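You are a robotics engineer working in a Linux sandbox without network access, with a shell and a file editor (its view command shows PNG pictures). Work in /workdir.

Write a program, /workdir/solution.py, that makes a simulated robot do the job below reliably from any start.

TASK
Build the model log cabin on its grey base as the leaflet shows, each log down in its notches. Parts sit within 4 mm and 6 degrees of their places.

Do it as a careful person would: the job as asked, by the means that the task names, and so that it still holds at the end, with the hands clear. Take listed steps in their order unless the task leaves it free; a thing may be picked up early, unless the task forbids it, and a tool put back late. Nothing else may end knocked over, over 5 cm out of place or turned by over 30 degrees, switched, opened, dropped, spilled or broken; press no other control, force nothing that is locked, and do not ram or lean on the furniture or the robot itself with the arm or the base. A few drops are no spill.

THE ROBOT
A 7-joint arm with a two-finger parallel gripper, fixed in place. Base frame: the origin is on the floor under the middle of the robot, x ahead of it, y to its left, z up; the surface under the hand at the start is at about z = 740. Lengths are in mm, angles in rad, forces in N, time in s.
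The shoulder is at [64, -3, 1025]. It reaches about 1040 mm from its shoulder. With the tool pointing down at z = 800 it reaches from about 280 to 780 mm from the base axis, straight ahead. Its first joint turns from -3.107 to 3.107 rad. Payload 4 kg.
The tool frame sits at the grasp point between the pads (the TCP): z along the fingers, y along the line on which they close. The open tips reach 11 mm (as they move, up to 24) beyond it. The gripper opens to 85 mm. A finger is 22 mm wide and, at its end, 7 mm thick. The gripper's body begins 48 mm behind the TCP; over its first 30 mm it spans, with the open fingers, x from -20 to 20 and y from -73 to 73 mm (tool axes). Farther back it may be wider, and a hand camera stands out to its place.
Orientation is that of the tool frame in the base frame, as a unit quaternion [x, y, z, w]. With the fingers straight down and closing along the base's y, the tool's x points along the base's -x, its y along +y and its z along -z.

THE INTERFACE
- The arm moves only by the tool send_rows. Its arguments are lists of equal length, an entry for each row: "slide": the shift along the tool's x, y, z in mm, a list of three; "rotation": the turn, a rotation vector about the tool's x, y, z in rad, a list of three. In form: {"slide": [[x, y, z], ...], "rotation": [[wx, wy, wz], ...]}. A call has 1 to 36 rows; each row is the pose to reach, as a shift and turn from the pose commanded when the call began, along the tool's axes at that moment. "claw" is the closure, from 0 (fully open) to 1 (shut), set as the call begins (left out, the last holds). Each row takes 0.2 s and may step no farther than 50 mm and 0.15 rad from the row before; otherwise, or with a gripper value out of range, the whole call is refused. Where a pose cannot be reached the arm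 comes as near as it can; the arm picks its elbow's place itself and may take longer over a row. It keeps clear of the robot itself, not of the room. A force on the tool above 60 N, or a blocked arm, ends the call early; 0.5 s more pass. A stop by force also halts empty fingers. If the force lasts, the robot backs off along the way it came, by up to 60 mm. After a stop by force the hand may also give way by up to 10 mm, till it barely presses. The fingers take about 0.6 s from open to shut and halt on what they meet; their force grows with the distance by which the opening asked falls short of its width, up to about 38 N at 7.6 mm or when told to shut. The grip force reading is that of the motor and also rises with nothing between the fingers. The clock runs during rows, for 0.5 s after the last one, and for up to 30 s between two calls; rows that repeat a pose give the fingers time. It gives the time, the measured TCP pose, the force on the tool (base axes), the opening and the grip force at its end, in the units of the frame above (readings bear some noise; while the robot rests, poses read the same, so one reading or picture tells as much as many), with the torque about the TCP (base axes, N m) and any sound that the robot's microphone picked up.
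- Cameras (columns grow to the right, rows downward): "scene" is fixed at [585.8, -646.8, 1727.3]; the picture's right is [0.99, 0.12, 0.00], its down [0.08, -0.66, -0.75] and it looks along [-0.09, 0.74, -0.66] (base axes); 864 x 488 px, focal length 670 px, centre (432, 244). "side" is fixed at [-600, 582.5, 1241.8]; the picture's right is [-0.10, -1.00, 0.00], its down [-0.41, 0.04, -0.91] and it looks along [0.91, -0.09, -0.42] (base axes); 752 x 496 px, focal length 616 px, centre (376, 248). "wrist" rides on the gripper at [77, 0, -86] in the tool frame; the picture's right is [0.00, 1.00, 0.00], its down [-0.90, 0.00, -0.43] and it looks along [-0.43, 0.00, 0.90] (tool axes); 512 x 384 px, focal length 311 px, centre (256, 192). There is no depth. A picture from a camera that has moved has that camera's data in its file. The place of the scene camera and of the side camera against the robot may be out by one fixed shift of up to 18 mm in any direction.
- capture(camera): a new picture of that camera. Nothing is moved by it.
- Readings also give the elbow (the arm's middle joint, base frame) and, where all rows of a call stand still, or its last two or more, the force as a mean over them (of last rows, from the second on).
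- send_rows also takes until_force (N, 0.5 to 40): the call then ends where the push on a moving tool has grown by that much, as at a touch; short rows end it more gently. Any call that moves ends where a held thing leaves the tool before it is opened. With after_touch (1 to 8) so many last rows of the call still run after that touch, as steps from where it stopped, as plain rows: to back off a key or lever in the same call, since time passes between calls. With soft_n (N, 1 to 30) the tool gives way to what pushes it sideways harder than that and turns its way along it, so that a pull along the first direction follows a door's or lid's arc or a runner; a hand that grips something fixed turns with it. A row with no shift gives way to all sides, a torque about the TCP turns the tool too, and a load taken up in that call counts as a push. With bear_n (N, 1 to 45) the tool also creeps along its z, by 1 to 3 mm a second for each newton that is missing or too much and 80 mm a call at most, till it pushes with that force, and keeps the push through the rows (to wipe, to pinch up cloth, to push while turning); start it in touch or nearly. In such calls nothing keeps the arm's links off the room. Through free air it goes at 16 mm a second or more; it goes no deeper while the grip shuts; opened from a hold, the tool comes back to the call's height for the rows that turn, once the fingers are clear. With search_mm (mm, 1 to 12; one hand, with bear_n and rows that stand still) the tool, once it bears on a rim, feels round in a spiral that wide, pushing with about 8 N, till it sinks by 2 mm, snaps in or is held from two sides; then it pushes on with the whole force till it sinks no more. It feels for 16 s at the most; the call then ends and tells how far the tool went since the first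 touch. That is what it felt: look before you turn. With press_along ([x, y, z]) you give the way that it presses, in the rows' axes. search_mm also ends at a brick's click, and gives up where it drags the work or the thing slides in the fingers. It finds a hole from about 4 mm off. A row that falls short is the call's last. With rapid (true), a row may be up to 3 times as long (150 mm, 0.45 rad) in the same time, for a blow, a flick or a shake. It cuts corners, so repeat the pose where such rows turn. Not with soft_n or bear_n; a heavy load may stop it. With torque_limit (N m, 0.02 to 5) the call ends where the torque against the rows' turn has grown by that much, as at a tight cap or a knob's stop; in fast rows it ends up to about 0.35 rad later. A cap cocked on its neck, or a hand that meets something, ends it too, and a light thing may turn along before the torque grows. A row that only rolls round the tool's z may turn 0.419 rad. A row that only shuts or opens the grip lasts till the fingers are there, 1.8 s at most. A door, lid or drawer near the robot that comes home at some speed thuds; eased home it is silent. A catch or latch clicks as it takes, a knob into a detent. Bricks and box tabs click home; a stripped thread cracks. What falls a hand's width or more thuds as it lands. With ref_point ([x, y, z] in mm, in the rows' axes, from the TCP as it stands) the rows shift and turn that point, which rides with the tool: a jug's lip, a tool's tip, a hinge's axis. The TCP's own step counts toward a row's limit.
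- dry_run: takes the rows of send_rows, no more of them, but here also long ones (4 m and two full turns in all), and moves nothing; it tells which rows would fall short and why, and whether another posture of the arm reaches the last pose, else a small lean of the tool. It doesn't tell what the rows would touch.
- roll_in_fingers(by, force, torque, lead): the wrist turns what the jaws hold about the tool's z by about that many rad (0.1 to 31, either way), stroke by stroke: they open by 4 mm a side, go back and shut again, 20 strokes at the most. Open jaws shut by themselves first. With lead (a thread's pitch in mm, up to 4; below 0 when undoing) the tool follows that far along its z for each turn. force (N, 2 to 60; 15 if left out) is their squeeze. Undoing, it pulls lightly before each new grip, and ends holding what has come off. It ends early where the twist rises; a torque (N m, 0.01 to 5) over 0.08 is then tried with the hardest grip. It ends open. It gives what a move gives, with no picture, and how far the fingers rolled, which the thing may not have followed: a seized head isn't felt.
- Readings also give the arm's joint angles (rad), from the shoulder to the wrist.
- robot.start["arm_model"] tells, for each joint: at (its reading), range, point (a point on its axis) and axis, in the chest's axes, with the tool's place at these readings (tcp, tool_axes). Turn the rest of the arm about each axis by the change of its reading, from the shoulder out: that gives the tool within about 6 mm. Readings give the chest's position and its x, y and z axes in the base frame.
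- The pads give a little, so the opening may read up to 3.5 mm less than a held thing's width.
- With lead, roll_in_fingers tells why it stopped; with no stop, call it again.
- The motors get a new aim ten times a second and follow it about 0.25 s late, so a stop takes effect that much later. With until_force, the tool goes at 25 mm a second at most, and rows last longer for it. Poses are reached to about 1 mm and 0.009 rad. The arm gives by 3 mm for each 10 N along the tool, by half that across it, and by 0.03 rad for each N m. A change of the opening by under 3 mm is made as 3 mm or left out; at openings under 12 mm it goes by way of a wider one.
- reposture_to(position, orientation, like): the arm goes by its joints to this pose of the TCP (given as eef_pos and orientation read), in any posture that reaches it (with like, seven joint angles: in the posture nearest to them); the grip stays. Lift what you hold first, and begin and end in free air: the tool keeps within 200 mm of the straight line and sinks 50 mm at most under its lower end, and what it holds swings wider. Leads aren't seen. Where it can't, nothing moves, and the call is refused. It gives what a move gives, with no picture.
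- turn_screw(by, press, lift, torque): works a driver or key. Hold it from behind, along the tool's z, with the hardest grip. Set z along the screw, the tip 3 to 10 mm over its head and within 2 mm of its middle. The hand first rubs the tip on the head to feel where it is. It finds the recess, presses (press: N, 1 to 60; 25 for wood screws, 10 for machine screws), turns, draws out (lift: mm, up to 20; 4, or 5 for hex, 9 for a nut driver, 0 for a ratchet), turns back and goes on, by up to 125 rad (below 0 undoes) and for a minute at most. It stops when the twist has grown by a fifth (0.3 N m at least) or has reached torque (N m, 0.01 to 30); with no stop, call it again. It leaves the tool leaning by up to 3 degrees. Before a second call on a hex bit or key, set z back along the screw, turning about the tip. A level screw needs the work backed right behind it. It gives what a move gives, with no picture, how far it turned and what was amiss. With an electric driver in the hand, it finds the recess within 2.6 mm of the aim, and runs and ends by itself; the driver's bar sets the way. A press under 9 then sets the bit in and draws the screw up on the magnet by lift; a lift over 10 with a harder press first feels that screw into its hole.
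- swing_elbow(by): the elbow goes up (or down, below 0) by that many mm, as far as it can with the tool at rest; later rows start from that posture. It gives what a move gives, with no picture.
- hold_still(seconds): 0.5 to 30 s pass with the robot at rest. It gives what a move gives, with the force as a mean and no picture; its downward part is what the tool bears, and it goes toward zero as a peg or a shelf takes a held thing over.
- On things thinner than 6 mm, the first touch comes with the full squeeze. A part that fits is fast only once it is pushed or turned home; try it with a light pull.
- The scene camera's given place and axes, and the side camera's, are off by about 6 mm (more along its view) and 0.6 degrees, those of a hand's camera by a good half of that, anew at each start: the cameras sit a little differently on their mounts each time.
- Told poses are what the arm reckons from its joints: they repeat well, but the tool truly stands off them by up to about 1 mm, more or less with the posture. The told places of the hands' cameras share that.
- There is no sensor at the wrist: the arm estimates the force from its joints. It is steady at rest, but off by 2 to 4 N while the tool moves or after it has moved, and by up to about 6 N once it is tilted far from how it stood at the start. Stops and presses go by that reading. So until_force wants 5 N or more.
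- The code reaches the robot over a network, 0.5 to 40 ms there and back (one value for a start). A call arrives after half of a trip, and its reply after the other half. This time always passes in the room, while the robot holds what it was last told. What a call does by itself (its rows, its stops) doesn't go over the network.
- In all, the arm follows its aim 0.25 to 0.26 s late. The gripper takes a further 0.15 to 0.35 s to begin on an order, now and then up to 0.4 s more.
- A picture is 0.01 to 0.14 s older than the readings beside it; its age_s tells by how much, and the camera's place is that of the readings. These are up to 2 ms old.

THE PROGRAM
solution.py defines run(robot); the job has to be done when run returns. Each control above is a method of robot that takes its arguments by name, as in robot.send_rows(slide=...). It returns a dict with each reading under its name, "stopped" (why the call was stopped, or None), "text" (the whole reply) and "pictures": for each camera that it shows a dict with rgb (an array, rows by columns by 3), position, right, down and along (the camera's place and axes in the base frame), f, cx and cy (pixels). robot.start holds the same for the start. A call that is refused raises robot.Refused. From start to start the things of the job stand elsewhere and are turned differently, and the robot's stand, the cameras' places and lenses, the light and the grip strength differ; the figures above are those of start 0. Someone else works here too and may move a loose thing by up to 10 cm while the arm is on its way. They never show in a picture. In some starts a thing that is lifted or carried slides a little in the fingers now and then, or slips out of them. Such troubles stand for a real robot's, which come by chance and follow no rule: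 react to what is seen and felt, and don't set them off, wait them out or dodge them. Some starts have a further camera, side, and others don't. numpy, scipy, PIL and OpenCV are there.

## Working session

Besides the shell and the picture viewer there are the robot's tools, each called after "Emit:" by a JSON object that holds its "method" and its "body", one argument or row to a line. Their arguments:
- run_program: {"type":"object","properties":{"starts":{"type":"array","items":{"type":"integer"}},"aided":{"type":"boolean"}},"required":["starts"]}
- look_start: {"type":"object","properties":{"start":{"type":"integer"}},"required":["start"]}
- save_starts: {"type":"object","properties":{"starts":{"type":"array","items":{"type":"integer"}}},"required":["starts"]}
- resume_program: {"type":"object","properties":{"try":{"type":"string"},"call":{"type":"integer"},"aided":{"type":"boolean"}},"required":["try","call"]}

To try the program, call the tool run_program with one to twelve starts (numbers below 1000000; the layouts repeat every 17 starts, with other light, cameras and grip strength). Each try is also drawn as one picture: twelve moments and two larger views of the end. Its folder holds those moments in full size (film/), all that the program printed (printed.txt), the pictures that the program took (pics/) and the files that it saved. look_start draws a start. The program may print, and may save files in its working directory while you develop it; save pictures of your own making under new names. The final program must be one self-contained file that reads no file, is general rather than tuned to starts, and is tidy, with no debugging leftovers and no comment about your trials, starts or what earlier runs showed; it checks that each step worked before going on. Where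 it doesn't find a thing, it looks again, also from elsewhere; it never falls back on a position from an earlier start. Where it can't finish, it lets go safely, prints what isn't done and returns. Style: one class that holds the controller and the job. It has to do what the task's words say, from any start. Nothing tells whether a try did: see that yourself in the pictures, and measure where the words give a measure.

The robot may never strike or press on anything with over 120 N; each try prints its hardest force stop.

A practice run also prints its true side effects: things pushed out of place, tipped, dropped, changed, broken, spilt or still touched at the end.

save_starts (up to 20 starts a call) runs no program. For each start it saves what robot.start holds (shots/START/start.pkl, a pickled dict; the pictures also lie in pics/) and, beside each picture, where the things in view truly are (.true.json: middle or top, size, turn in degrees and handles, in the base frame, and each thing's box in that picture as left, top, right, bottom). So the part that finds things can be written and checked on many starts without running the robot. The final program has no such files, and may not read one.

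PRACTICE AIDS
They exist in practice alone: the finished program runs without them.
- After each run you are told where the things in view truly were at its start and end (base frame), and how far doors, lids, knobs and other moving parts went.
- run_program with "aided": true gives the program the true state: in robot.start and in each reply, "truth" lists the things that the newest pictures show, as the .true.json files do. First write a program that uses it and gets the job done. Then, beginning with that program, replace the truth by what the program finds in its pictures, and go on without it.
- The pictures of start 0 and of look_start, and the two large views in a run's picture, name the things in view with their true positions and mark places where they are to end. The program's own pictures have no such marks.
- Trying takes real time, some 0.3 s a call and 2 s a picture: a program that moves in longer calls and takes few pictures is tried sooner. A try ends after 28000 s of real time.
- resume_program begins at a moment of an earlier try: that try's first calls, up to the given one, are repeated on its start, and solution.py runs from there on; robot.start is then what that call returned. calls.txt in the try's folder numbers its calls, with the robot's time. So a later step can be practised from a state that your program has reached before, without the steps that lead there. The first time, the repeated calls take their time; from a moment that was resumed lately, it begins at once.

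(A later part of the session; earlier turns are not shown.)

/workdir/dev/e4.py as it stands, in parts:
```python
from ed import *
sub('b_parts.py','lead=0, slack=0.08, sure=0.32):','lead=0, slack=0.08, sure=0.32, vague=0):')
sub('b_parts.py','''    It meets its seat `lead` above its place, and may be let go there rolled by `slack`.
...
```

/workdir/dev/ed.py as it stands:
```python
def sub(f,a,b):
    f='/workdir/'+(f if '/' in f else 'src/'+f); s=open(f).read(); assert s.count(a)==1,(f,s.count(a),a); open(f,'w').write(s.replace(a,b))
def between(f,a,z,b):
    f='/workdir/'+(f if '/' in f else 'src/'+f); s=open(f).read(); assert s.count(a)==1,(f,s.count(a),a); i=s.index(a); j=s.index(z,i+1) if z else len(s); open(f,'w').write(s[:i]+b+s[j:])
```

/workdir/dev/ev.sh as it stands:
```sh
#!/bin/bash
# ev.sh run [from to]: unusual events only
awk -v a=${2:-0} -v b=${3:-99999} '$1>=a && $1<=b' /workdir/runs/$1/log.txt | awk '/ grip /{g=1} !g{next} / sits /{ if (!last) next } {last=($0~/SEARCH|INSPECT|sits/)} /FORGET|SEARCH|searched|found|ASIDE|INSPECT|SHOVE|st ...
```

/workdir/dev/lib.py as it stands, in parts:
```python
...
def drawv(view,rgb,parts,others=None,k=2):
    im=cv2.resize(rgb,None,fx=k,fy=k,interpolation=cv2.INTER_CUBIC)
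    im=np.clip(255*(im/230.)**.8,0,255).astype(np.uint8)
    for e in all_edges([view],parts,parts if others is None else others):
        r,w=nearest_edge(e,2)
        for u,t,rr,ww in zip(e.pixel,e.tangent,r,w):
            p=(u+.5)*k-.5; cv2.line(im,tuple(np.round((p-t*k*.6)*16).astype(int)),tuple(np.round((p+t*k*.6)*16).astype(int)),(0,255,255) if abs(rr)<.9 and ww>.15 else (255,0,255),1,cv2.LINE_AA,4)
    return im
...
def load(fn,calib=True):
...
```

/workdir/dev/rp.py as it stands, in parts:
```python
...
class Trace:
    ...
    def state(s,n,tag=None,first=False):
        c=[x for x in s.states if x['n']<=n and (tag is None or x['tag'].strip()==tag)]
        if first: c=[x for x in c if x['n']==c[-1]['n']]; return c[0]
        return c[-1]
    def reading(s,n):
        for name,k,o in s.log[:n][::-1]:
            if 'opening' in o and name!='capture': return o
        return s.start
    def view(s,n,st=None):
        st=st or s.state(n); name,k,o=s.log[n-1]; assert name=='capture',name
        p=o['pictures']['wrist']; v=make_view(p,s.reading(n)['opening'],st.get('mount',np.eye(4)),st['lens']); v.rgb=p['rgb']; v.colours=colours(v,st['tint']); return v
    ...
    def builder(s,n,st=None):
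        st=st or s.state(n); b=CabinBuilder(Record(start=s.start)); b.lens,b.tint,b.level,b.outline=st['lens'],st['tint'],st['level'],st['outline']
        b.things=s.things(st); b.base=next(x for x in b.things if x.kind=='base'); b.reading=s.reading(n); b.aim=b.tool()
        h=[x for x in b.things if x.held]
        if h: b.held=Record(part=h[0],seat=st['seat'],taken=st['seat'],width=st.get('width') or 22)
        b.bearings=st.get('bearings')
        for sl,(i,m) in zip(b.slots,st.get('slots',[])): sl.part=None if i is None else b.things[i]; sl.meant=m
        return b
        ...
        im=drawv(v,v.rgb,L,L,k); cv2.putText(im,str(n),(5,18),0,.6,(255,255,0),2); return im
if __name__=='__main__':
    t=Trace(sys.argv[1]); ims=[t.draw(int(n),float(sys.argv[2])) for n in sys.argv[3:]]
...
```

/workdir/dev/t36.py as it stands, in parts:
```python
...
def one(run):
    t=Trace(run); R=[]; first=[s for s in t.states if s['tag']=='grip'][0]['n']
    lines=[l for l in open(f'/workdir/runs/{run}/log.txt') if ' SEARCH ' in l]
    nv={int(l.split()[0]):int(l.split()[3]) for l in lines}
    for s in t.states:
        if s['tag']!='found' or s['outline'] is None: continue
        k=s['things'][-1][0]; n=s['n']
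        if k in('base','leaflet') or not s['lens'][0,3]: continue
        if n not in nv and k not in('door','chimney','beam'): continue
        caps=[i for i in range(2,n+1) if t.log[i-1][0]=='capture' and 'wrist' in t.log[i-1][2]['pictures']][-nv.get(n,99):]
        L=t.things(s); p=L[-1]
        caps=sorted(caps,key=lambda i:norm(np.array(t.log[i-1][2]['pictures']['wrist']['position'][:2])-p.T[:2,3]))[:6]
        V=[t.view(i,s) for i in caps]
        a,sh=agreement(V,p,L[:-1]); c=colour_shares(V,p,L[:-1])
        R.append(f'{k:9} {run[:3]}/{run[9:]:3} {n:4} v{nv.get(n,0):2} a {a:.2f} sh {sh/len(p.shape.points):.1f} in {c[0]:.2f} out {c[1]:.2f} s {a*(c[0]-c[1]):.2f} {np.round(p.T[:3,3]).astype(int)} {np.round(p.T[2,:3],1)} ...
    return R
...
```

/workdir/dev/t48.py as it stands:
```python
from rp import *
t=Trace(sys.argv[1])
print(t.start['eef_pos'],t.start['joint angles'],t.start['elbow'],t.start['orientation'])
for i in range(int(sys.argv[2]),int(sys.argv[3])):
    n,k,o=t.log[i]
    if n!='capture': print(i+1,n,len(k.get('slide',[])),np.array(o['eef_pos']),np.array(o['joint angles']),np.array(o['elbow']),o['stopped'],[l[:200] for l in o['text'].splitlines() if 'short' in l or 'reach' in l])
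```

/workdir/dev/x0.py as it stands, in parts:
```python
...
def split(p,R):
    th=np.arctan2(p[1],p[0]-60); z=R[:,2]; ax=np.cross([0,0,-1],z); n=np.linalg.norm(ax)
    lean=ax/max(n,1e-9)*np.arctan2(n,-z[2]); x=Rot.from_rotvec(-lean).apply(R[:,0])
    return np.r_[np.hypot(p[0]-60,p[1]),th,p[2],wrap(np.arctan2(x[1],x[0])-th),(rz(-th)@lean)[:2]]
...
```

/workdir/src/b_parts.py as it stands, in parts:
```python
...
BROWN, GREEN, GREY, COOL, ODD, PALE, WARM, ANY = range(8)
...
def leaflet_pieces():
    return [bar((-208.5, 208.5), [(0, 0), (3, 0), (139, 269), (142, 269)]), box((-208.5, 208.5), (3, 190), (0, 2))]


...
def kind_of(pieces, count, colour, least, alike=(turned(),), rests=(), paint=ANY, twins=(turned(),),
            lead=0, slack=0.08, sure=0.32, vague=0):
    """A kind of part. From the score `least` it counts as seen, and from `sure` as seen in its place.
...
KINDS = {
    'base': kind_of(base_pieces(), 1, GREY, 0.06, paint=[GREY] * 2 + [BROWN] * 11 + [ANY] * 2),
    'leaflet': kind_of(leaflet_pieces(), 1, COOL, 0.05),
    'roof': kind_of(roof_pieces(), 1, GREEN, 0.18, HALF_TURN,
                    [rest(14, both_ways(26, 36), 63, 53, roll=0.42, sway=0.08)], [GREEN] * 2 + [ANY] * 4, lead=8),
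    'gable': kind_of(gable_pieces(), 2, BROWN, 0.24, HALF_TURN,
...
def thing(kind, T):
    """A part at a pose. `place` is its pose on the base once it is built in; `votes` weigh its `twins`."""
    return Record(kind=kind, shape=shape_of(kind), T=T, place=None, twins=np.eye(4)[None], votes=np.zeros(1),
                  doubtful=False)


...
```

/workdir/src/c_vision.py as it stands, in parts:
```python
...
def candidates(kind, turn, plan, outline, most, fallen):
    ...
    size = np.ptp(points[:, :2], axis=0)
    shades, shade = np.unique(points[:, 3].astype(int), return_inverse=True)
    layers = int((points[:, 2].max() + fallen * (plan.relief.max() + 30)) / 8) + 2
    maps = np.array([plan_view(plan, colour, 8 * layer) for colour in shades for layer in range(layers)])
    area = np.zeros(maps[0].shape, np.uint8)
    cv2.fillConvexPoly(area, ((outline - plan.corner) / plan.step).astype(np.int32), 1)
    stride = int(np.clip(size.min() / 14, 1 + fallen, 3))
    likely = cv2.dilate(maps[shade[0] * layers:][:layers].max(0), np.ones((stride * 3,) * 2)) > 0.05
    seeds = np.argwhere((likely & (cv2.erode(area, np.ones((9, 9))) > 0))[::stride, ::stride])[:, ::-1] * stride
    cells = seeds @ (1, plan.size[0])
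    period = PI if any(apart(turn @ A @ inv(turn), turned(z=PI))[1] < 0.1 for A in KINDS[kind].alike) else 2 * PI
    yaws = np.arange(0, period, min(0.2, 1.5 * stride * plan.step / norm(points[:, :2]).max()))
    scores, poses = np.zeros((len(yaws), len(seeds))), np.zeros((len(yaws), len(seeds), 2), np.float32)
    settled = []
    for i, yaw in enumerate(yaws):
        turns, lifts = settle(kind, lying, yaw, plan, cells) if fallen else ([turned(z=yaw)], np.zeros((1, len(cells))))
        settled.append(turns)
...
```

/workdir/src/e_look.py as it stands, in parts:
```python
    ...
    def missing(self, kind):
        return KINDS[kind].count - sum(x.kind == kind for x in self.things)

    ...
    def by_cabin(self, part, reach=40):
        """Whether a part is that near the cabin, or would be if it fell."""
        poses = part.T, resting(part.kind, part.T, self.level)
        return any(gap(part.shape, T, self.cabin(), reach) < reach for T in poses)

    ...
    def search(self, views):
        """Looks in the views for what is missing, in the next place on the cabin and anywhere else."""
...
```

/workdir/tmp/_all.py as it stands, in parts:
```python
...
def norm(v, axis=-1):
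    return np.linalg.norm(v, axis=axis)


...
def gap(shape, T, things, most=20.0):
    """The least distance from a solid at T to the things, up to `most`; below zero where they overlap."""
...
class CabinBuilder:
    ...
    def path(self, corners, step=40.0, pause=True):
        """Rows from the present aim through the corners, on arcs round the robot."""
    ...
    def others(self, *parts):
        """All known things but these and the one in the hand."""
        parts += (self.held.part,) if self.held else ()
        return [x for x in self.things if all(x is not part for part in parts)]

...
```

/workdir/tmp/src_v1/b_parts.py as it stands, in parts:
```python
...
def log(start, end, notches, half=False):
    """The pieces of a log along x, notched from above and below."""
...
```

View /workdir/tmp/o.png

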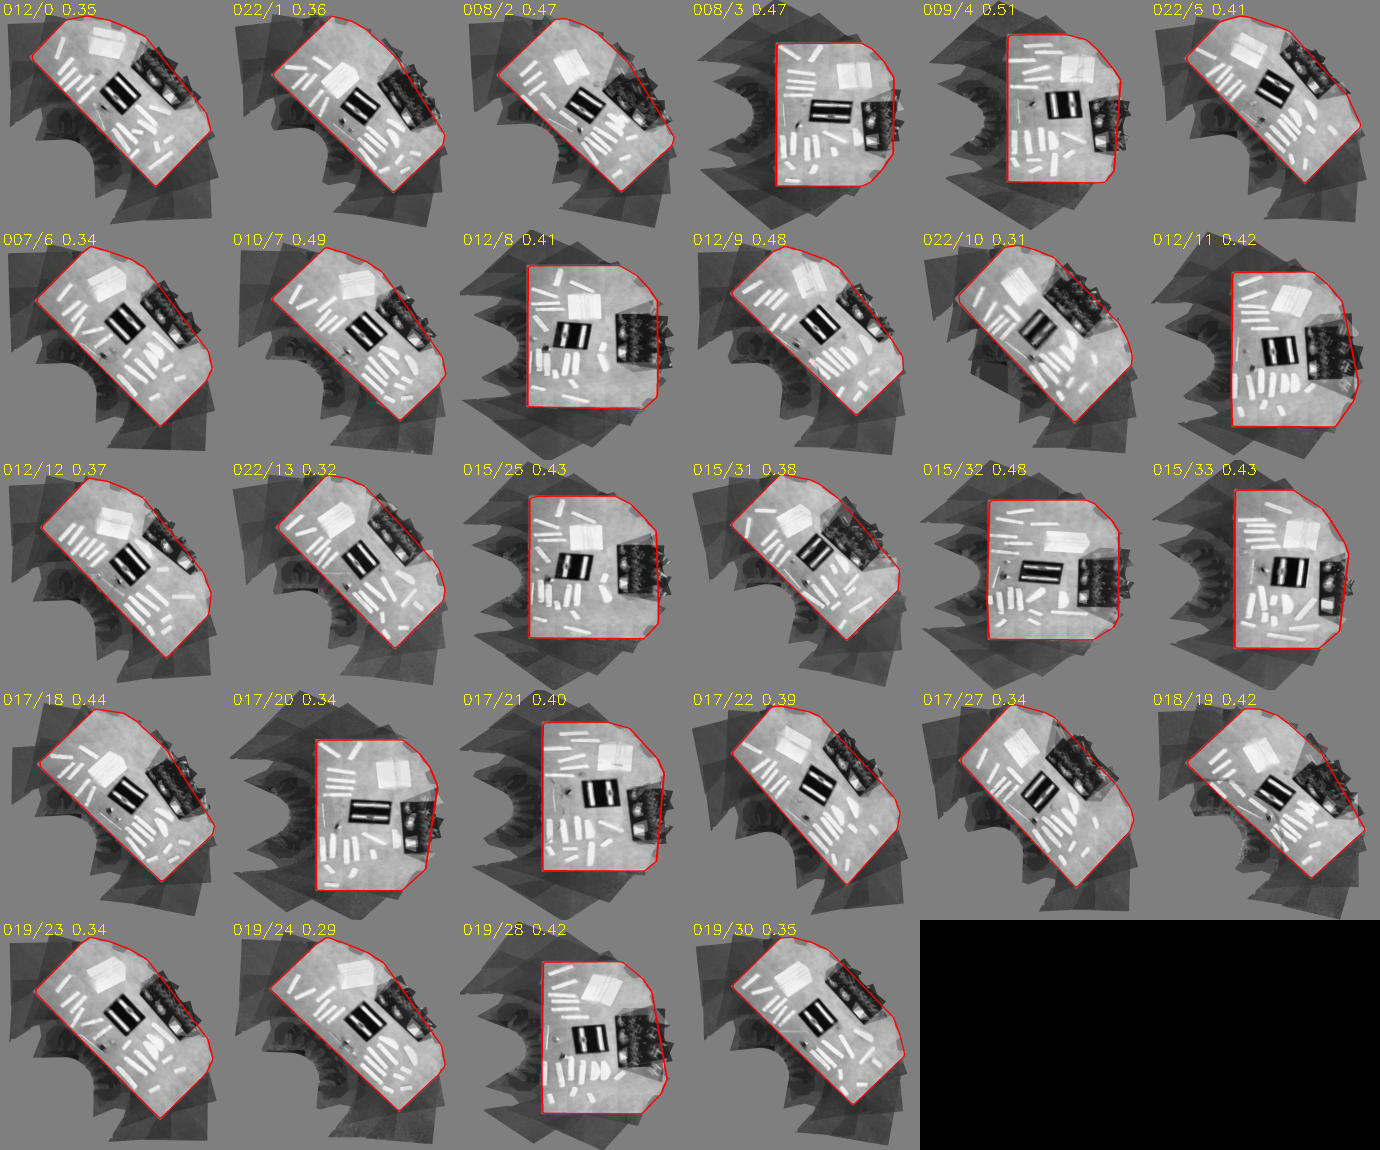

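```bash
cd /workdir/dev && python - <<'E'
from ed import *
sub('c_vision.py','(likely & (cv2.erode(area, np.ones((9, 9))) > 0))','(likely & (area > 0))')
sub('b_parts.py',"kind_of(leaflet_pieces(), 1, COOL, 0.05)","kind_of(leaflet_pieces(), 1, COOL, 0.04)")
E
grep -e '^60 ' -e '^109 ' ../runs/022_start5/log.txt | cut -c1-120; for r in 1 13; do echo == $r; ./ev.sh 022_start$r | grep -v -e searched| head -90; done;  python rp.py 022_start5 1.2 54 56 58 60
```

```text
60 132s SEARCH 4 ['door']
60 133s  cabin [ 0.12  0.17 -0.13  0.08  0.02 -0.03] 0.48 2521
60 133s sits door 0.29 [ 0.21  1.46  0.84 -5.38  1.56 -0.02] 2.13
60 141s tried door 0.35 0.34 0.33 0.32 0.31 0.27 0.27 0.25
60 141s searched ['door']
109 165s SEARCH 24 ['door']
109 171s  cabin [-0.12 -0.15  0.42  0.09  0.01 -0.  ] 0.43 5043
109 172s sits door 0.27 [ 0.9  -1.02 -0.33 -6.72 -0.45 -0.85] 1.39
109 224s tried door 0.08 0.07 0.07 0.07 0.07 0.06 0.06 0.06
109 224s searched ['door']
== 1
70 DROP cross log [440.88 402.32 795.02]
72 FORGET cross log [440.33 402.2 794.85]
81 SEARCH 4 ['cross log']
81 INSPECT
219 DROP short log [527.21 275.22 835.45]
221 FORGET short log [511.32 283.9 834.97]
230 SEARCH 4 ['short log']
285 SEARCH 27 ['short log']
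285 FORGET beam [372.97 167.21 745. ]
352 SEARCH 33 ['short log', 'beam']
352 INSPECT
361 FORGET short log [511.69 284.77 775.61]
369 SEARCH 4 ['short log', 'beam']
424 SEARCH 27 ['short log', 'beam']
491 SEARCH 33 ['short log', 'beam']
491 found short log 0.27 [517.88 279.73 803.77] [-0.16 0. 0.99]
491 INSPECT
501 grip short log False 0.59 0.0 32
509 ASIDE
515 INSPECT
536 stop 2: the force on the tool chang err [-0.11 -0.35 -11.9 -0.15 -0.01 0.01] F [0.0, -0.6, 0.8] 
538 stop 3: the force on the tool chang err [0.14 -0.27 -23.7 -0.06 0.2 0.03] F [-0.3, 0.0, 0.8] ope
541 stop 2: the force on the tool chang err [-0.64 -0.21 -15.27 -0.06 -0.01 0.03] F [-0.1, -0.3, 0.2
543 stop 3: the force on the tool chang err [-1. 0.06 -23.82 -0.15 0.19 0.13] F [-0.4, -0.6, 0.7] op
544 down 1.1 0.0 23.81 22.74 23.3
546 stop 2: the force on the tool chang err [0.89 -0.26 -14.22 0.14 0.51 0.26] F [0.1, 0.7, 0.9] ope
548 stop 3: the force on the tool chang err [1.4 -0.46 -23.85 -0.05 0.13 -0.23] F [-1.1, 0.4, 1.1] o
549 down -1.1 0.0 23.53 20.75 21.21
551 ASIDE
557 INSPECT
576 stop 2: the force on the tool chang err [-0.05 0.24 -13.21 -0.27 0.01 -0.28] F [-1.1, -0.4, 1.5]
578 stop 3: the force on the tool chang err [-0.03 -0.27 -21.89 -0.17 -0.02 0.09] F [-1.3, -0.1, 1.7
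581 stop 2: the force on the tool chang err [-2.03 -0.76 -13.74 0.4 1.41 0.24] F [-0.8, -0.2, 1.1] o
583 stop 3: the force on the tool chang err [-1. -0.45 -21.37 0.16 -1.02 0.16] F [-0.3, -1.0, 0.8] o
584 down 1.1 0.0 21.35 20.98 21.82
586 stop 2: the force on the tool chang err [1.18 -0.24 -12.84 -0.04 -0.58 0.04] F [0.5, -1.5, 0.7] 
588 stop 3: the force on the tool chang err [0.45 -0.59 -23.81 -0.08 0.79 0.07] F [-0.4, -1.4, 1.2] 
589 down -1.1 0.0 23.7 21.72 22.13
591 ASIDE
592 DROP short log [313.89 399.37 883.75]
594 FORGET short log [288.99 403.3 883.83]
603 SEARCH 4 ['short log', 'beam']
603 found short log 0.44 [257.09 351.38 750.74] [0. -1. 0.01]
603 INSPECT
612 grip short log False 5.14 0.0 32
620 ASIDE
637 stop 2: the force on the tool chang err [-0.83 0.03 -13.74 -0.08 0.15 0.16] F [0.6, -0.8, 1.7] o
639 stop 3: the force on the tool chang err [-0.86 0. -23.37 0.25 0.01 0.04] F [1.0, -0.7, 0.8] open
642 stop 2: the force on the tool chang err [-0.92 0.41 -15.2 -0.36 -0.01 -0.11] F [1.2, -1.0, 1.8] 
644 stop 3: the force on the tool chang err [-1.08 0.05 -23. -0.36 -0. -0.08] F [0.9, -0.9, 0.8] ope
645 down 1.1 0.0 23.02 23.02 23.11
647 stop 2: the force on the tool chang err [0.84 -0.19 -14.33 0.38 -0.01 -0.09] F [0.4, -0.9, 2.2] 
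649 stop 3: the force on the tool chang err [0.88 -0.37 -23.33 0.44 -0.01 -0.14] F [0.5, -1.4, 1.9] 
650 down -1.1 0.0 23.31 23.31 23.4
652 ASIDE
658 INSPECT
675 DROP short log [453.75 335.12 835.44]
677 FORGET short log [474.34 319.48 835.51]
686 SEARCH 4 ['short log', 'beam']
741 SEARCH 27 ['short log', 'beam']
808 SEARCH 33 ['short log', 'beam']
808 INSPECT
818 FORGET door [464.64 321.18 780.69]
826 SEARCH 4 ['short log', 'beam', 'door']
826 found short log 0.3 [485.21 329.72 785.73] [-0.65 0.6 0.46]
881 SEARCH 27 ['beam', 'door']
881 INSPECT
889 grip short log False None None None
889 SHOVE
892 stop 4: the force on the tool chang err [-45.08 3.05 -7.88 -0.41 0.07 0.19] F [-0.2, -0.7, 0.3] 
894 FORGET short log [487.29 344.82 785.82]
902 SEARCH 4 ['short log', 'beam']
957 SEARCH 27 ['short log', 'beam']
1024 SEARCH 33 ['short log', 'beam']
1025 end [-0.42 2.03 -6.23 -4.24 3.23 -2.33] 739.46 1620.9 ['short log']
== 13
139 DROP long log [532.77 428.08 805.26]
141 FORGET long log [523.85 449.34 805.79]
150 SEARCH 4 ['long log']
150 found long log 0.45 [539.94 451. 784.24] [0.03 1. -0.03]
150 INSPECT
158 grip long log False 2.11 0.0 34
166 ASIDE
172 INSPECT
198 FORGET long log [517.6 459.06 775.78]
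206 SEARCH 4 ['long log']
215 DROP cross log [413.84 489.33 815.36]
217 FORGET cross log [436.64 481.08 816.36]
226 SEARCH 4 ['cross log']
226 INSPECT
271 down 1.1 0.0 2.53 2.85 3.15
284 stop 25: the held thing left the to err [185.71 -82.32 -75.4 -13.51 31.52 -97.75] F [2.7, 2.9, 1
284 FORGET short log [680.93 263.52 812.47]
293 SEARCH 4 ['short log']
293 found short log 0.53 [732.61 271.77 750.22] [0. -0. 1.]
320 DROP long log [417.24 459.58 840.44]
322 FORGET long log [450.45 460.84 839.93]
332 SEARCH 4 ['long log']
332 found long log 0.45 [440.74 480.37 810.6 ] [0.01 0.76 0.65]
332 INSPECT
340 grip long log False 1.08 0.0 34
348 ASIDE
354 INSPECT
386 stop 3: the held thing left the too err [0.41 0.2 -0.18 -0.16 -0.21 -0.08] F [2.8, 2.5, 0.6] ope
386 FORGET cross log [77.92 623.73 785.78]
395 SEARCH 4 ['cross log']
395 found cross log 0.51 [76.98 624.83 750.64] [-0. 0.01 1. ]
404 DROP cross log [337.41 356.25 839.2 ]
406 FORGET cross log [365.43 392.74 838.96]
416 SEARCH 4 ['cross log']
416 FORGET beam [300.64 322.63 745.69]
416 found cross log 0.52 [344.61 381.82 760.82] [0.13 0.71 0.69]
416 found beam 0.24 [291.46 310.39 745.1 ] [0. 0.09 1. ]
416 INSPECT
424 grip cross log False 0.51 0.0 32
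433 ASIDE
440 INSPECT
474 DROP cross log [450.43 480.56 850.6 ]
476 FORGET cross log [478.48 447. 850.61]
485 SEARCH 4 ['cross log']
485 found cross log 0.37 [459.86 454.93 815. ] [0.01 0.02 1. ]
485 INSPECT
493 grip cross log False 1.0 0.0 34
501 ASIDE
507 INSPECT
544 ASIDE
560 ASIDE
576 ASIDE
592 ASIDE
608 ASIDE
624 ASIDE
640 ASIDE
656 ASIDE
672 ASIDE
688 ASIDE
704 ASIDE
720 ASIDE
736 ASIDE
752 ASIDE
759 end [-0.41 0.15 -4.71 0.84 -3.19 1.93] 739.26 1378.8 ['long log']
```

View /workdir/tmp/o.png

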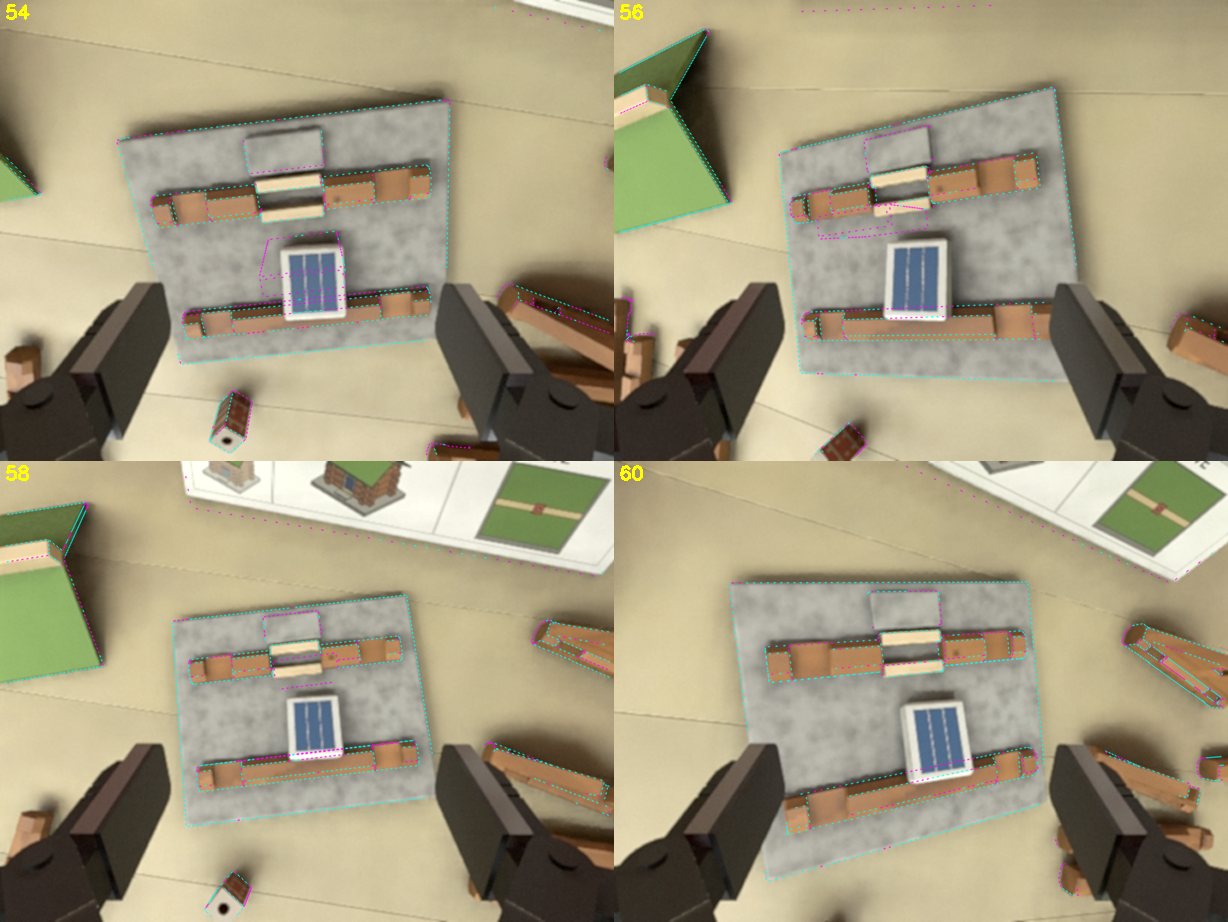

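```bash
cd /workdir/dev && cat > sr.py <<'E'
from rp import *
def replay(run,n,kinds=None,draw=None,k=1.2):
    t=Trace(run); st=t.state(n,'SEARCH'); b=t.builder(n,st)
    b.note=lambda *a: print('  ',*[x.kind if hasattr(x,'kind') else (round(x,2) if isinstance(x,float) else x) for x in a])
    cnt=[int(l.split()[3]) for l in open(glob.glob(f'/workdir/runs/{run}/log.txt')[0]) if ' SEARCH ' in l and int(l.split()[0])==n][0]
    ns=[i for i in range(n,0,-1) if t.log[i-1][0]=='capture'][:cnt]; views=[t.view(i,st) for i in ns]
    pl=b.plausible
    def plausible(p):
        r=pl(p); print('    plaus',p.kind,r,p.T[:3,3].round(),p.T[2,:3],round(gap(p.shape,p.T,b.others()),1)); return r
    b.plausible=plausible
    t0=time.time(); b.search(views); print(n,round(time.time()-t0),[k for k in KINDS if b.missing(k)])
    if draw:
        views=sorted(views,key=lambda v:norm(v.eye[:2,3]-b.base.T[:2,3]))[:4]
        ims=[drawv(v,v.rgb,b.things,b.things,k) for v in views]
        while len(ims)<4: ims.append(ims[0]*0)
        cv2.imwrite('/workdir/tmp/o.png',np.vstack([np.hstack(ims[i:i+2]) for i in (0,2)])[...,::-1])
    return t,b,views
if __name__=='__main__':
    for n in sys.argv[2:]: replay(sys.argv[1],int(n),draw=True)
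E
python sr.py 022_start5 60; awk '$1>=507 && $1<=560' ../runs/022_start13/log.txt | cut -c1-130; awk '$1>=219 && $1<=230' ../runs/022_start1/log.txt | cut -c1-130; python sr.py 022_start1 230
```

```text
    cabin [ 0.12  0.17 -0.13  0.    0.   -0.  ] 0.48 2521
   sits door 0.29 [ 0.21  1.46  0.84 -0.09  0.03 -0.  ] 2.13
   tried door 0.35 0.34 0.33 0.32 0.31 0.27 0.27 0.25
    plaus door False [812. 460. 744.] [0.03 1.   0.05] -3.6
    plaus door False [799. 462. 748.] [0.01 0.99 0.11] -2.4
    plaus door False [824. 459. 744.] [0.02 1.   0.04] 1.0
    plaus door False [848. 457. 746.] [-0.  1.  0.] 18.5
    plaus door False [836. 458. 745.] [0.02 1.   0.02] 9.5
    plaus door False [806. 465. 746.] [-0.01  0.99  0.11] -0.9
    plaus door False [782. 466. 746.] [-0.01  0.99  0.14] -3.9
    plaus door False [782. 463. 747.] [-0.02  1.    0.03] -1.4
    plaus door False [782. 464. 747.] [ 0.01  1.   -0.02] -1.4
    plaus door False [830. 463. 747.] [-0.01  1.    0.09] 1.8
    plaus door False [836. 457. 745.] [ 0.  1. -0.] 10.5
    plaus door False [848. 457. 745.] [0. 1. 0.] 18.8
60 5 ['door']
507 633s INSPECT
510 635s   elbow 1263.0 1324.0 1334.9 0.14 None
513 637s   elbow 1320.9 1333.9 1387.92 0.22 None
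517 641s  cabin [-0.25  0.66  0.12 -0.03  0.    0.02] 0.45 4398
517 641s sits cross log 0.5 [ 0.26  0.21 -0.15  0.22  0.09 -0.11] 0.32
517 641s sits short log 0.51 [-0.4  -0.2  -0.13 -0.84  0.02  0.06] 0.3
517 641s sits door 0.63 [-0.12 -0.62  0.96 -1.77  0.42  0.1 ] 1.32
517 641s grip cross log True 0.13 0.0 32
523 646s    send None err [-0.13  0.22 -0.53 -0.03 -0.32  0.1 ] F [0.7, 0.4, 0.8] open 21.9
525 647s  held 0.33 [-0.08  0.41 -0.01 -0.3  -0.    0.03]
527 650s  held 0.32 [-0.    0.41 -0.01 -0.25  0.01  0.02]
527 651s  cabin [-0.21 -0.02  0.09  0.04 -0.02  0.12] 0.44 602
529 652s  held 0.46 [-0.38  0.38  1.33 -1.02 -1.08  0.07]
529 652s  cabin [-0.01 -0.1   0.16  0.04 -0.02 -0.02] 0.43 469
531 654s  held 0.5 [-0.43  0.28  1.41 -1.24 -1.09 -0.02]
531 654s  down 0.0 0.0 1.45 1.53 2.26
534 657s  cabin [ 0.1   0.15  0.2   0.01 -0.02  0.01] 0.45 871
534 657s sits cross log 0.41 [-0.04 -0.12  0.1   0.32 -0.08  0.12] 0.26
534 665s grip long log True 1.7 0.06 32
535 667s   elbow 1257.0 1293.0 1306.59 0.42 None
541 672s    send None err [ 0.12 -0.19 -0.15  0.01  0.05  0.22] F [2.0, 2.3, 1.2] open 22.5
543 674s  held 0.42 [ 0.02  0.25 -0.01 -0.14 -0.01 -0.06]
544 679s    send out of reach err [ -31.79 -138.05   57.95    1.21    0.87   19.22] F [2.1, 0.1, 0.8] open 22.5
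544 679s ASIDE
546 684s  held 0.46 [ 0.14 -0.24 -0.62 -1.36 -0.5  -0.03]
550 687s  confirm long log True [271.17 506.39 750.21] [ 1.93 -0.38 -0.05 -0.   -0.    0.33] 0.46
550 687s grip long log True 0.21 0.0 32
551 688s   elbow 1116.9 1302.1 1306.51 0.51 None
557 692s    send None err [-1.85  0.35  0.67  0.02 -0.09 -0.16] F [1.6, 0.7, 0.2] open 21.9
559 693s  held 0.55 [ 0.11 -0.18 -0.05  0.18 -0.02 -0.11]
560 697s    send out of reach err [  10.59 -142.72   55.98   -0.16   -0.15   15.13] F [1.2, -0.3, -1.4] open 21.9
560 697s ASIDE
219 288s DROP short log [527.21 275.22 835.45]
221 289s    send None err [-0.14 -0.16  0.41 -0.23 -0.05  0.08] F [-0.6, -0.8, 0.7] open 0.0
221 289s FORGET short log [511.32 283.9  834.97]
230 295s SEARCH 4 ['short log']
230 296s  confirm beam True [372.97 167.21 745.  ] [ 0.25 -1.72 -0.09  0.   -0.02  1.52] 0.0
230 297s  cabin [-0.21  0.09  0.09 -0.04 -0.02  0.03] 0.44 4074
230 297s sits short log 0.48 [ 7.67  0.29  4.39 -1.22  8.67  2.27] 10.19
230 321s tried short log 0.13 0.13 0.13 0.12 0.12 0.12 0.12 0.12
230 321s searched ['short log']
    cabin [-0.21  0.09  0.09 -0.   -0.    0.  ] 0.44 4074
   sits short log 0.48 [ 7.67  0.29  4.39 -0.02  0.15  0.04] 10.19
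   tried short log 0.13 0.13 0.13 0.12 0.12 0.12 0.12 0.12
230 11 ['short log']
```

View /workdir/tmp/o.png

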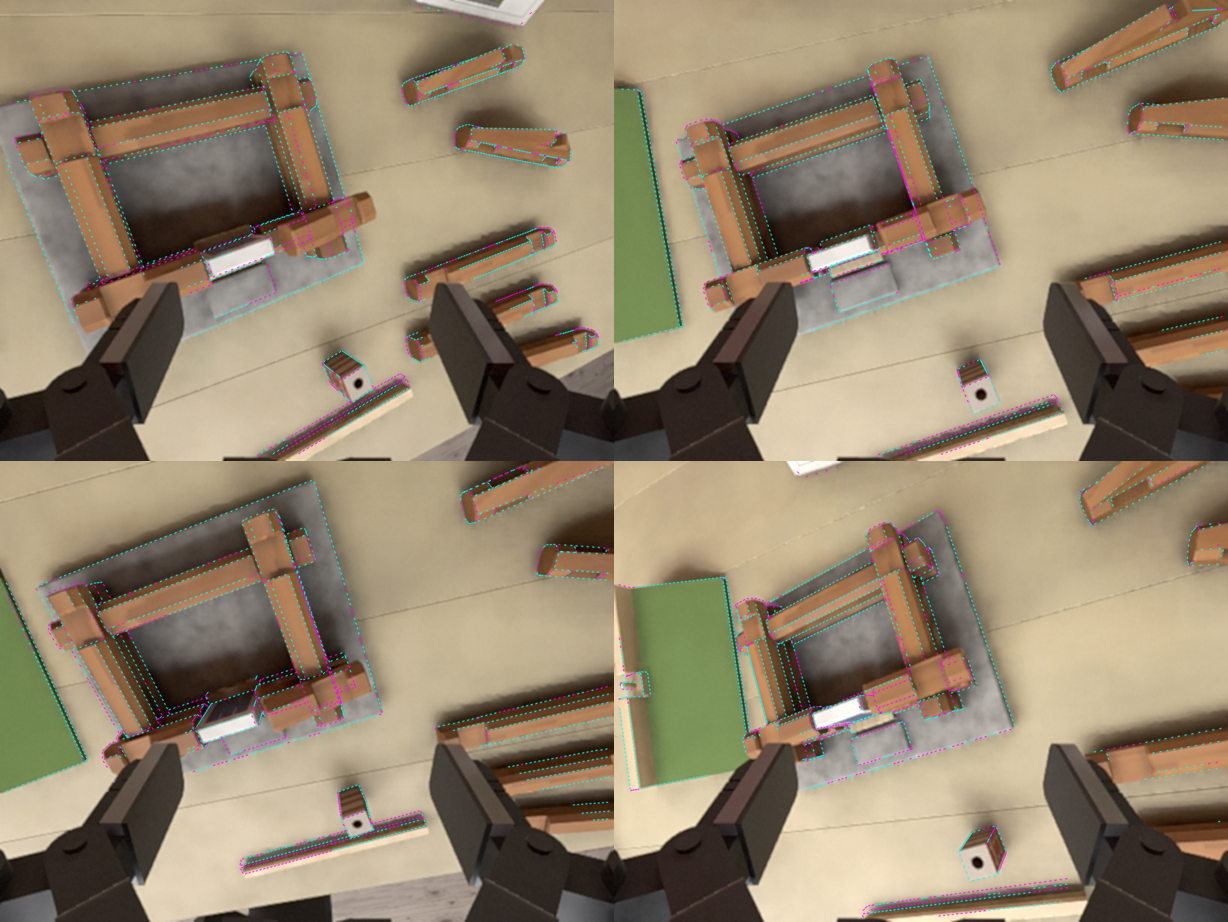

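```bash
cd /workdir/dev && python t48.py 022_start13 542 546 | tail -n +2; cat > t50.py <<'E'
from rp import *
from multiprocessing import Pool
def cases(run):
    t=Trace(run); lines=open(f'/workdir/runs/{run}/log.txt').read().splitlines(); R=[]
    for i,l in enumerate(lines):
        if ' SEARCH 4 ' in l:
            n=int(l.split()[0]); f=[s for s in t.states if s['tag']=='FORGET' and s['n']<n and s['n']>n-14]
            if not f: continue
            st=t.state(n,'SEARCH'); now=[(k,T.tobytes()) for k,T,h,p in st['things']]
            kind=[x for x in lines[:i] if ' FORGET ' in x][-1].split('FORGET ')[1].split(' [')[0]
            gone=[(k,T) for k,T,h,p in f[-1]['things'] if k==kind and (k,T.tobytes()) not in now]
            b=t.builder(n,st)
            if not gone or not b.by_cabin(thing(*gone[0])): continue
            ns=[i for i in range(n,0,-1) if t.log[i-1][0]=='capture'][:4]
            tr={tuple(np.round(x.get('centre',x.get('middle')))):x for i in ns for x in t.log[i-1][2].get('truth',[]) if kind in x['name']}
            tr=[np.array(c) for c in tr if all(norm(np.array(c)-y.T[:3,3])>4 for y in b.things if y.kind==kind)]
            R.append(dict(run=run,n=n,kind=kind,last=gone[0][1],truth=tr,st=st,start={k:v for k,v in t.start.items() if k!='pictures'}|{'pictures':{'wrist':t.start['pictures']['wrist']}},pics=[(t.log[i-1][2]['pictures']['wrist'],t.reading(i)['opening']) for i in ns],reading={k:v for k,v in t.reading(n).items() if k!='pictures'}))
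            print(run,n,kind,gone[0][1][:3,3].round(),tr,flush=True)
    return R
if __name__=='__main__':
    import os
    old=pickle.load(open('../tmp/cases.pkl','rb')) if os.path.exists('../tmp/cases.pkl') else []
    pickle.dump(old+sum(Pool(2).map(cases,sys.argv[1:]),[]),open('../tmp/cases.pkl','wb'))
E
python t50.py 022_start1 022_start5 022_start13 021_start30 009_start7 009_start8 012_start8 012_start13 012_start9 015_start30
```

```text
544 send_rows 36 [363.5 282.  816. ] [ 0.14  1.65 -1.96  1.89 -1.61 -2.05  3.06] [478.   46.  997.1] None ['out of reach, approached as far as the arm can: row 32 (row 32: joint 6, 7 at its end (1 is at the shoulder); short by 8.0 mm and 0.105 rad)']
545 send_rows 27 [273.4 507.9 790.5] [ 0.61  1.44 -1.55  1.31 -1.8  -1.61  1.75] [ 407.2  230.1 1087.1] None []
022_start13 150 long log [524. 449. 806.] [array([540., 452., 784.])]
022_start13 206 long log [518. 459. 776.] [array([519., 459., 776.])]
022_start13 226 cross log [437. 481. 816.] [array([437., 482., 787.])]
022_start13 332 long log [450. 461. 840.] [array([441., 482., 810.])]
022_start13 416 cross log [365. 393. 839.] [array([345., 383., 762.])]
022_start13 485 cross log [478. 447. 851.] [array([460., 455., 814.])]
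022_start1 81 cross log [440. 402. 795.] [array([441., 403., 765.])]
022_start1 230 short log [511. 284. 835.] [array([518., 280., 803.])]
022_start1 369 short log [512. 285. 776.] [array([518., 280., 803.]), array([512., 285., 776.])]
022_start1 686 short log [474. 319. 836.] [array([486., 330., 787.]), array([513., 285., 776.])]
022_start1 826 door [465. 321. 781.] [array([461., 316., 781.])]
022_start1 902 short log [487. 345. 786.] [array([485., 330., 787.])]
022_start5 60 door [453. 527. 814.] [array([434., 490., 765.])]
021_start30 398 roof [403. 580. 897.] []
021_start30 414 beam [481. 429. 873.] []
021_start30 488 beam [525. 379. 873.] []
021_start30 705 cross log [437. 483. 808.] [array([438., 483., 809.])]
021_start30 859 gable [438. 479. 837.] []
021_start30 867 beam [545. 347. 758.] []
012_start9 146 long log [553. 503. 775.] [array([554., 504., 776.])]
012_start9 179 cross log [484. 351. 816.] [array([449., 323., 759.])]
012_start9 260 long log [553. 503. 797.] [array([553., 504., 798.])]
012_start8 133 cross log [576. 171. 794.] [array([559., 179., 772.])]
012_start9 350 gable [471. 522. 831.] []
012_start8 231 long log [ 577. -141.  786.] [array([ 591., -141.,  751.])]
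015_start30 165 cross log [362. 504. 812.] [array([309., 535., 751.])]
015_start30 423 chimney [481. 428. 911.] []
012_start13 406 long log [518. 459. 776.] [array([518., 460., 776.])]
012_start13 423 cross log [353. 505. 811.] [array([327., 510., 751.])]
012_start13 579 long log [555. 278. 816.] [array([559., 259., 752.])]
012_start13 645 beam [301. 323. 746.] []
```

```bash
cd /workdir/dev && python t48.py 022_start13 492 562 | tail -n +2 | cut -c1-130
```

```text
494 send_rows 16 [508.7 409.8 879.1] [ 0.36  1.1  -0.11  0.88 -0.63  1.54  0.55] [ 412.1  125.9 1217.1] None []
496 send_rows 5 [490.9 425.6 857.1] [ 0.39  1.1  -0.09  0.95 -0.66  1.46  0.58] [ 408.   139.1 1217.1] None []
498 send_rows 5 [471.9 443.7 830.5] [ 0.42  1.11 -0.1   1.02 -0.67  1.38  0.6 ] [ 406.1  150.9 1211.1] None []
499 send_rows 2 [472.  443.7 830.6] [ 0.42  1.11 -0.1   1.02 -0.67  1.38  0.6 ] [ 406.1  150.9 1211.1] None []
500 send_rows 3 [471.7 444.3 865.6] [ 0.42  1.07 -0.11  1.   -0.66  1.42  0.56] [ 398.   146.  1229.1] None []
502 send_rows 34 [246.8 501.9 789.7] [ 0.94  0.76 -0.14  2.19 -2.65  0.5   1.61] [ 234.   230.1 1331. ] None []
504 send_rows 4 [246.6 502.5 770.9] [ 0.94  0.82 -0.12  2.19 -2.65  0.56  1.62] [ 244.1  245.  1314. ] None []
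505 send_rows 2 [246.5 501.6 769.7] [ 0.95  0.82 -0.11  2.19 -2.66  0.56  1.63] [ 241.   247.1 1314.1] None []
506 send_rows 7 [244.4 455.8 822. ] [ 0.84  0.64 -0.17  2.32 -2.57  0.5   1.59] [ 230.9  184.  1362.1] None []
508 send_rows 20 [494.2 441.6 949.9] [ 0.38  0.98 -1.13  1.04 -2.25 -1.45  2.66] [ 386.1  118.1 1263. ] None []
510 swing_elbow 0 [494.1 441.6 950. ] [ 0.6   0.79 -0.42  1.06 -2.83 -1.26  2.96] [ 307.9  162.  1324. ] None []
511 send_rows 11 [496.4 369.6 937.6] [-0.17  0.81 -1.08  1.67 -2.69 -0.63  2.95] [ 353.9  -59.1 1320.9] None []
513 swing_elbow 0 [496.4 369.5 937.4] [-0.13  0.76 -0.98  1.67 -2.84 -0.6   3.06] [ 341.3  -46.  1333.9] None ['out of reach, appr
514 send_rows 10 [ 438.   383.9 1010.4] [ 0.09  0.38 -0.93  1.87 -2.4  -0.53  2.49] [ 211.1    5.  1417.9] None []
516 send_rows 10 [422.8 442.1 938.2] [ 0.73  0.62 -0.62  1.68 -2.02 -0.98  2.11] [ 243.1  157.  1370.1] None []
518 send_rows 19 [247.6 525.5 834.2] [ 0.93  0.94 -0.65  1.26 -2.57 -1.21  1.51] [ 267.9  266.9 1275.1] None []
520 send_rows 5 [248.3 521.9 803.1] [ 0.93  0.97 -0.62  1.3  -2.56 -1.14  1.5 ] [ 271.   274.2 1264.1] None []
522 send_rows 5 [247.8 519.1 765.3] [ 0.93  1.03 -0.61  1.33 -2.52 -1.06  1.47] [ 280.  283. 1246.] None []
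523 send_rows 2 [247.9 519.  765.8] [ 0.93  1.02 -0.61  1.33 -2.52 -1.06  1.47] [ 279.   281.9 1245.9] None []
524 send_rows 3 [247.4 519.5 800.3] [ 0.93  0.97 -0.62  1.31 -2.57 -1.12  1.5 ] [ 272.1  273.1 1264.8] None []
526 send_rows 31 [527.3 375.4 854.2] [ 0.31  1.02 -0.87  1.15 -2.4  -1.29  2.72] [ 402.2  100.  1248. ] None []
528 send_rows 3 [527.9 375.9 832. ] [ 0.31  1.05 -0.86  1.17 -2.38 -1.25  2.7 ] [ 408.   102.1 1238. ] None []
530 send_rows 5 [528.4 376.5 823.8] [ 0.3   1.07 -0.87  1.15 -2.38 -1.25  2.72] [ 413.1  103.  1229.7] None []
532 send_rows 2 [528.4 376.5 822.5] [ 0.31  1.08 -0.87  1.14 -2.38 -1.26  2.72] [ 413.1  104.9 1228.9] None []
533 send_rows 7 [529.8 376.1 892.9] [ 0.32  1.   -0.89  1.05 -2.44 -1.4   2.77] [ 395.8  101.8 1257. ] None []
535 swing_elbow 0 [529.7 376.2 892.5] [ 0.47  0.89 -0.45  1.06 -2.8  -1.29  2.97] [ 351.   141.9 1293. ] None []
536 send_rows 20 [546.2 128.6 840.3] [-0.1   0.82 -0.58  1.46 -2.74 -1.09  1.79] [ 364.1  -36.1 1313. ] None []
538 send_rows 5 [543.  130.9 809.2] [-0.09  0.87 -0.57  1.5  -2.71 -1.02  1.77] [ 376.9  -34.  1300. ] None []
540 send_rows 5 [539.9 131.  771.7] [-0.07  0.92 -0.53  1.53 -2.69 -0.93  1.75] [ 391.2  -29.2 1282.9] None []
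541 send_rows 2 [539.9 131.  771.8] [-0.07  0.92 -0.53  1.53 -2.69 -0.93  1.75] [ 391.  -30. 1284.] None []
542 send_rows 3 [539.8 131.2 806.9] [-0.09  0.86 -0.57  1.51 -2.71 -1.    1.76] [ 375.9  -34.1 1299.9] None []
544 send_rows 36 [363.5 282.  816. ] [ 0.14  1.65 -1.96  1.89 -1.61 -2.05  3.06] [478.   46.  997.1] None ['out of reach, approach
545 send_rows 27 [273.4 507.9 790.5] [ 0.61  1.44 -1.55  1.31 -1.8  -1.61  1.75] [ 407.2  230.1 1087.1] None []
547 send_rows 4 [273.  507.9 772.3] [ 0.62  1.46 -1.54  1.31 -1.77 -1.61  1.74] [ 406.1  235.1 1075.9] None []
548 send_rows 2 [273.3 508.1 771.5] [ 0.62  1.47 -1.54  1.31 -1.76 -1.6   1.74] [ 406.   235.  1075.1] None []
549 send_rows 7 [277.9 512.5 842.2] [ 0.64  1.37 -1.59  1.24 -1.84 -1.7   1.78] [ 396.1  237.  1116.9] None []
551 swing_elbow 0 [277.9 512.6 841.7] [ 1.01  0.86 -0.28  1.25 -2.95 -1.14  2.38] [ 233.   266.1 1302.1] None []
552 send_rows 6 [270.1 506.  835.4] [ 0.99  0.8  -0.34  1.42 -2.85 -0.98  2.28] [ 229.9  246.9 1318.8] None []
554 send_rows 5 [269.7 505.  802.7] [ 0.93  0.87 -0.45  1.44 -2.72 -0.93  2.18] [ 256.   252.  1298.8] None []
556 send_rows 5 [269.2 505.1 764.2] [ 0.94  0.93 -0.43  1.46 -2.68 -0.85  2.15] [ 263.9  266.9 1279. ] None []
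557 send_rows 2 [269.2 505.  764.5] [ 0.94  0.93 -0.43  1.46 -2.68 -0.85  2.15] [ 263.9  266.9 1279. ] None []
558 send_rows 3 [269.5 505.3 799.9] [ 0.93  0.87 -0.45  1.44 -2.72 -0.92  2.18] [ 256.   253.9 1297.1] None []
560 send_rows 35 [331.8 312.6 808.6] [ 0.21  1.72 -2.02  1.92 -1.58 -2.05  3.06] [470.8  73.9 969. ] None ['out of reach, approach
561 send_rows 18 [270.8 506.1 785.2] [ 0.6   1.46 -1.59  1.44 -1.68 -1.6   1.63] [ 411.8  224.9 1078.1] None []
```

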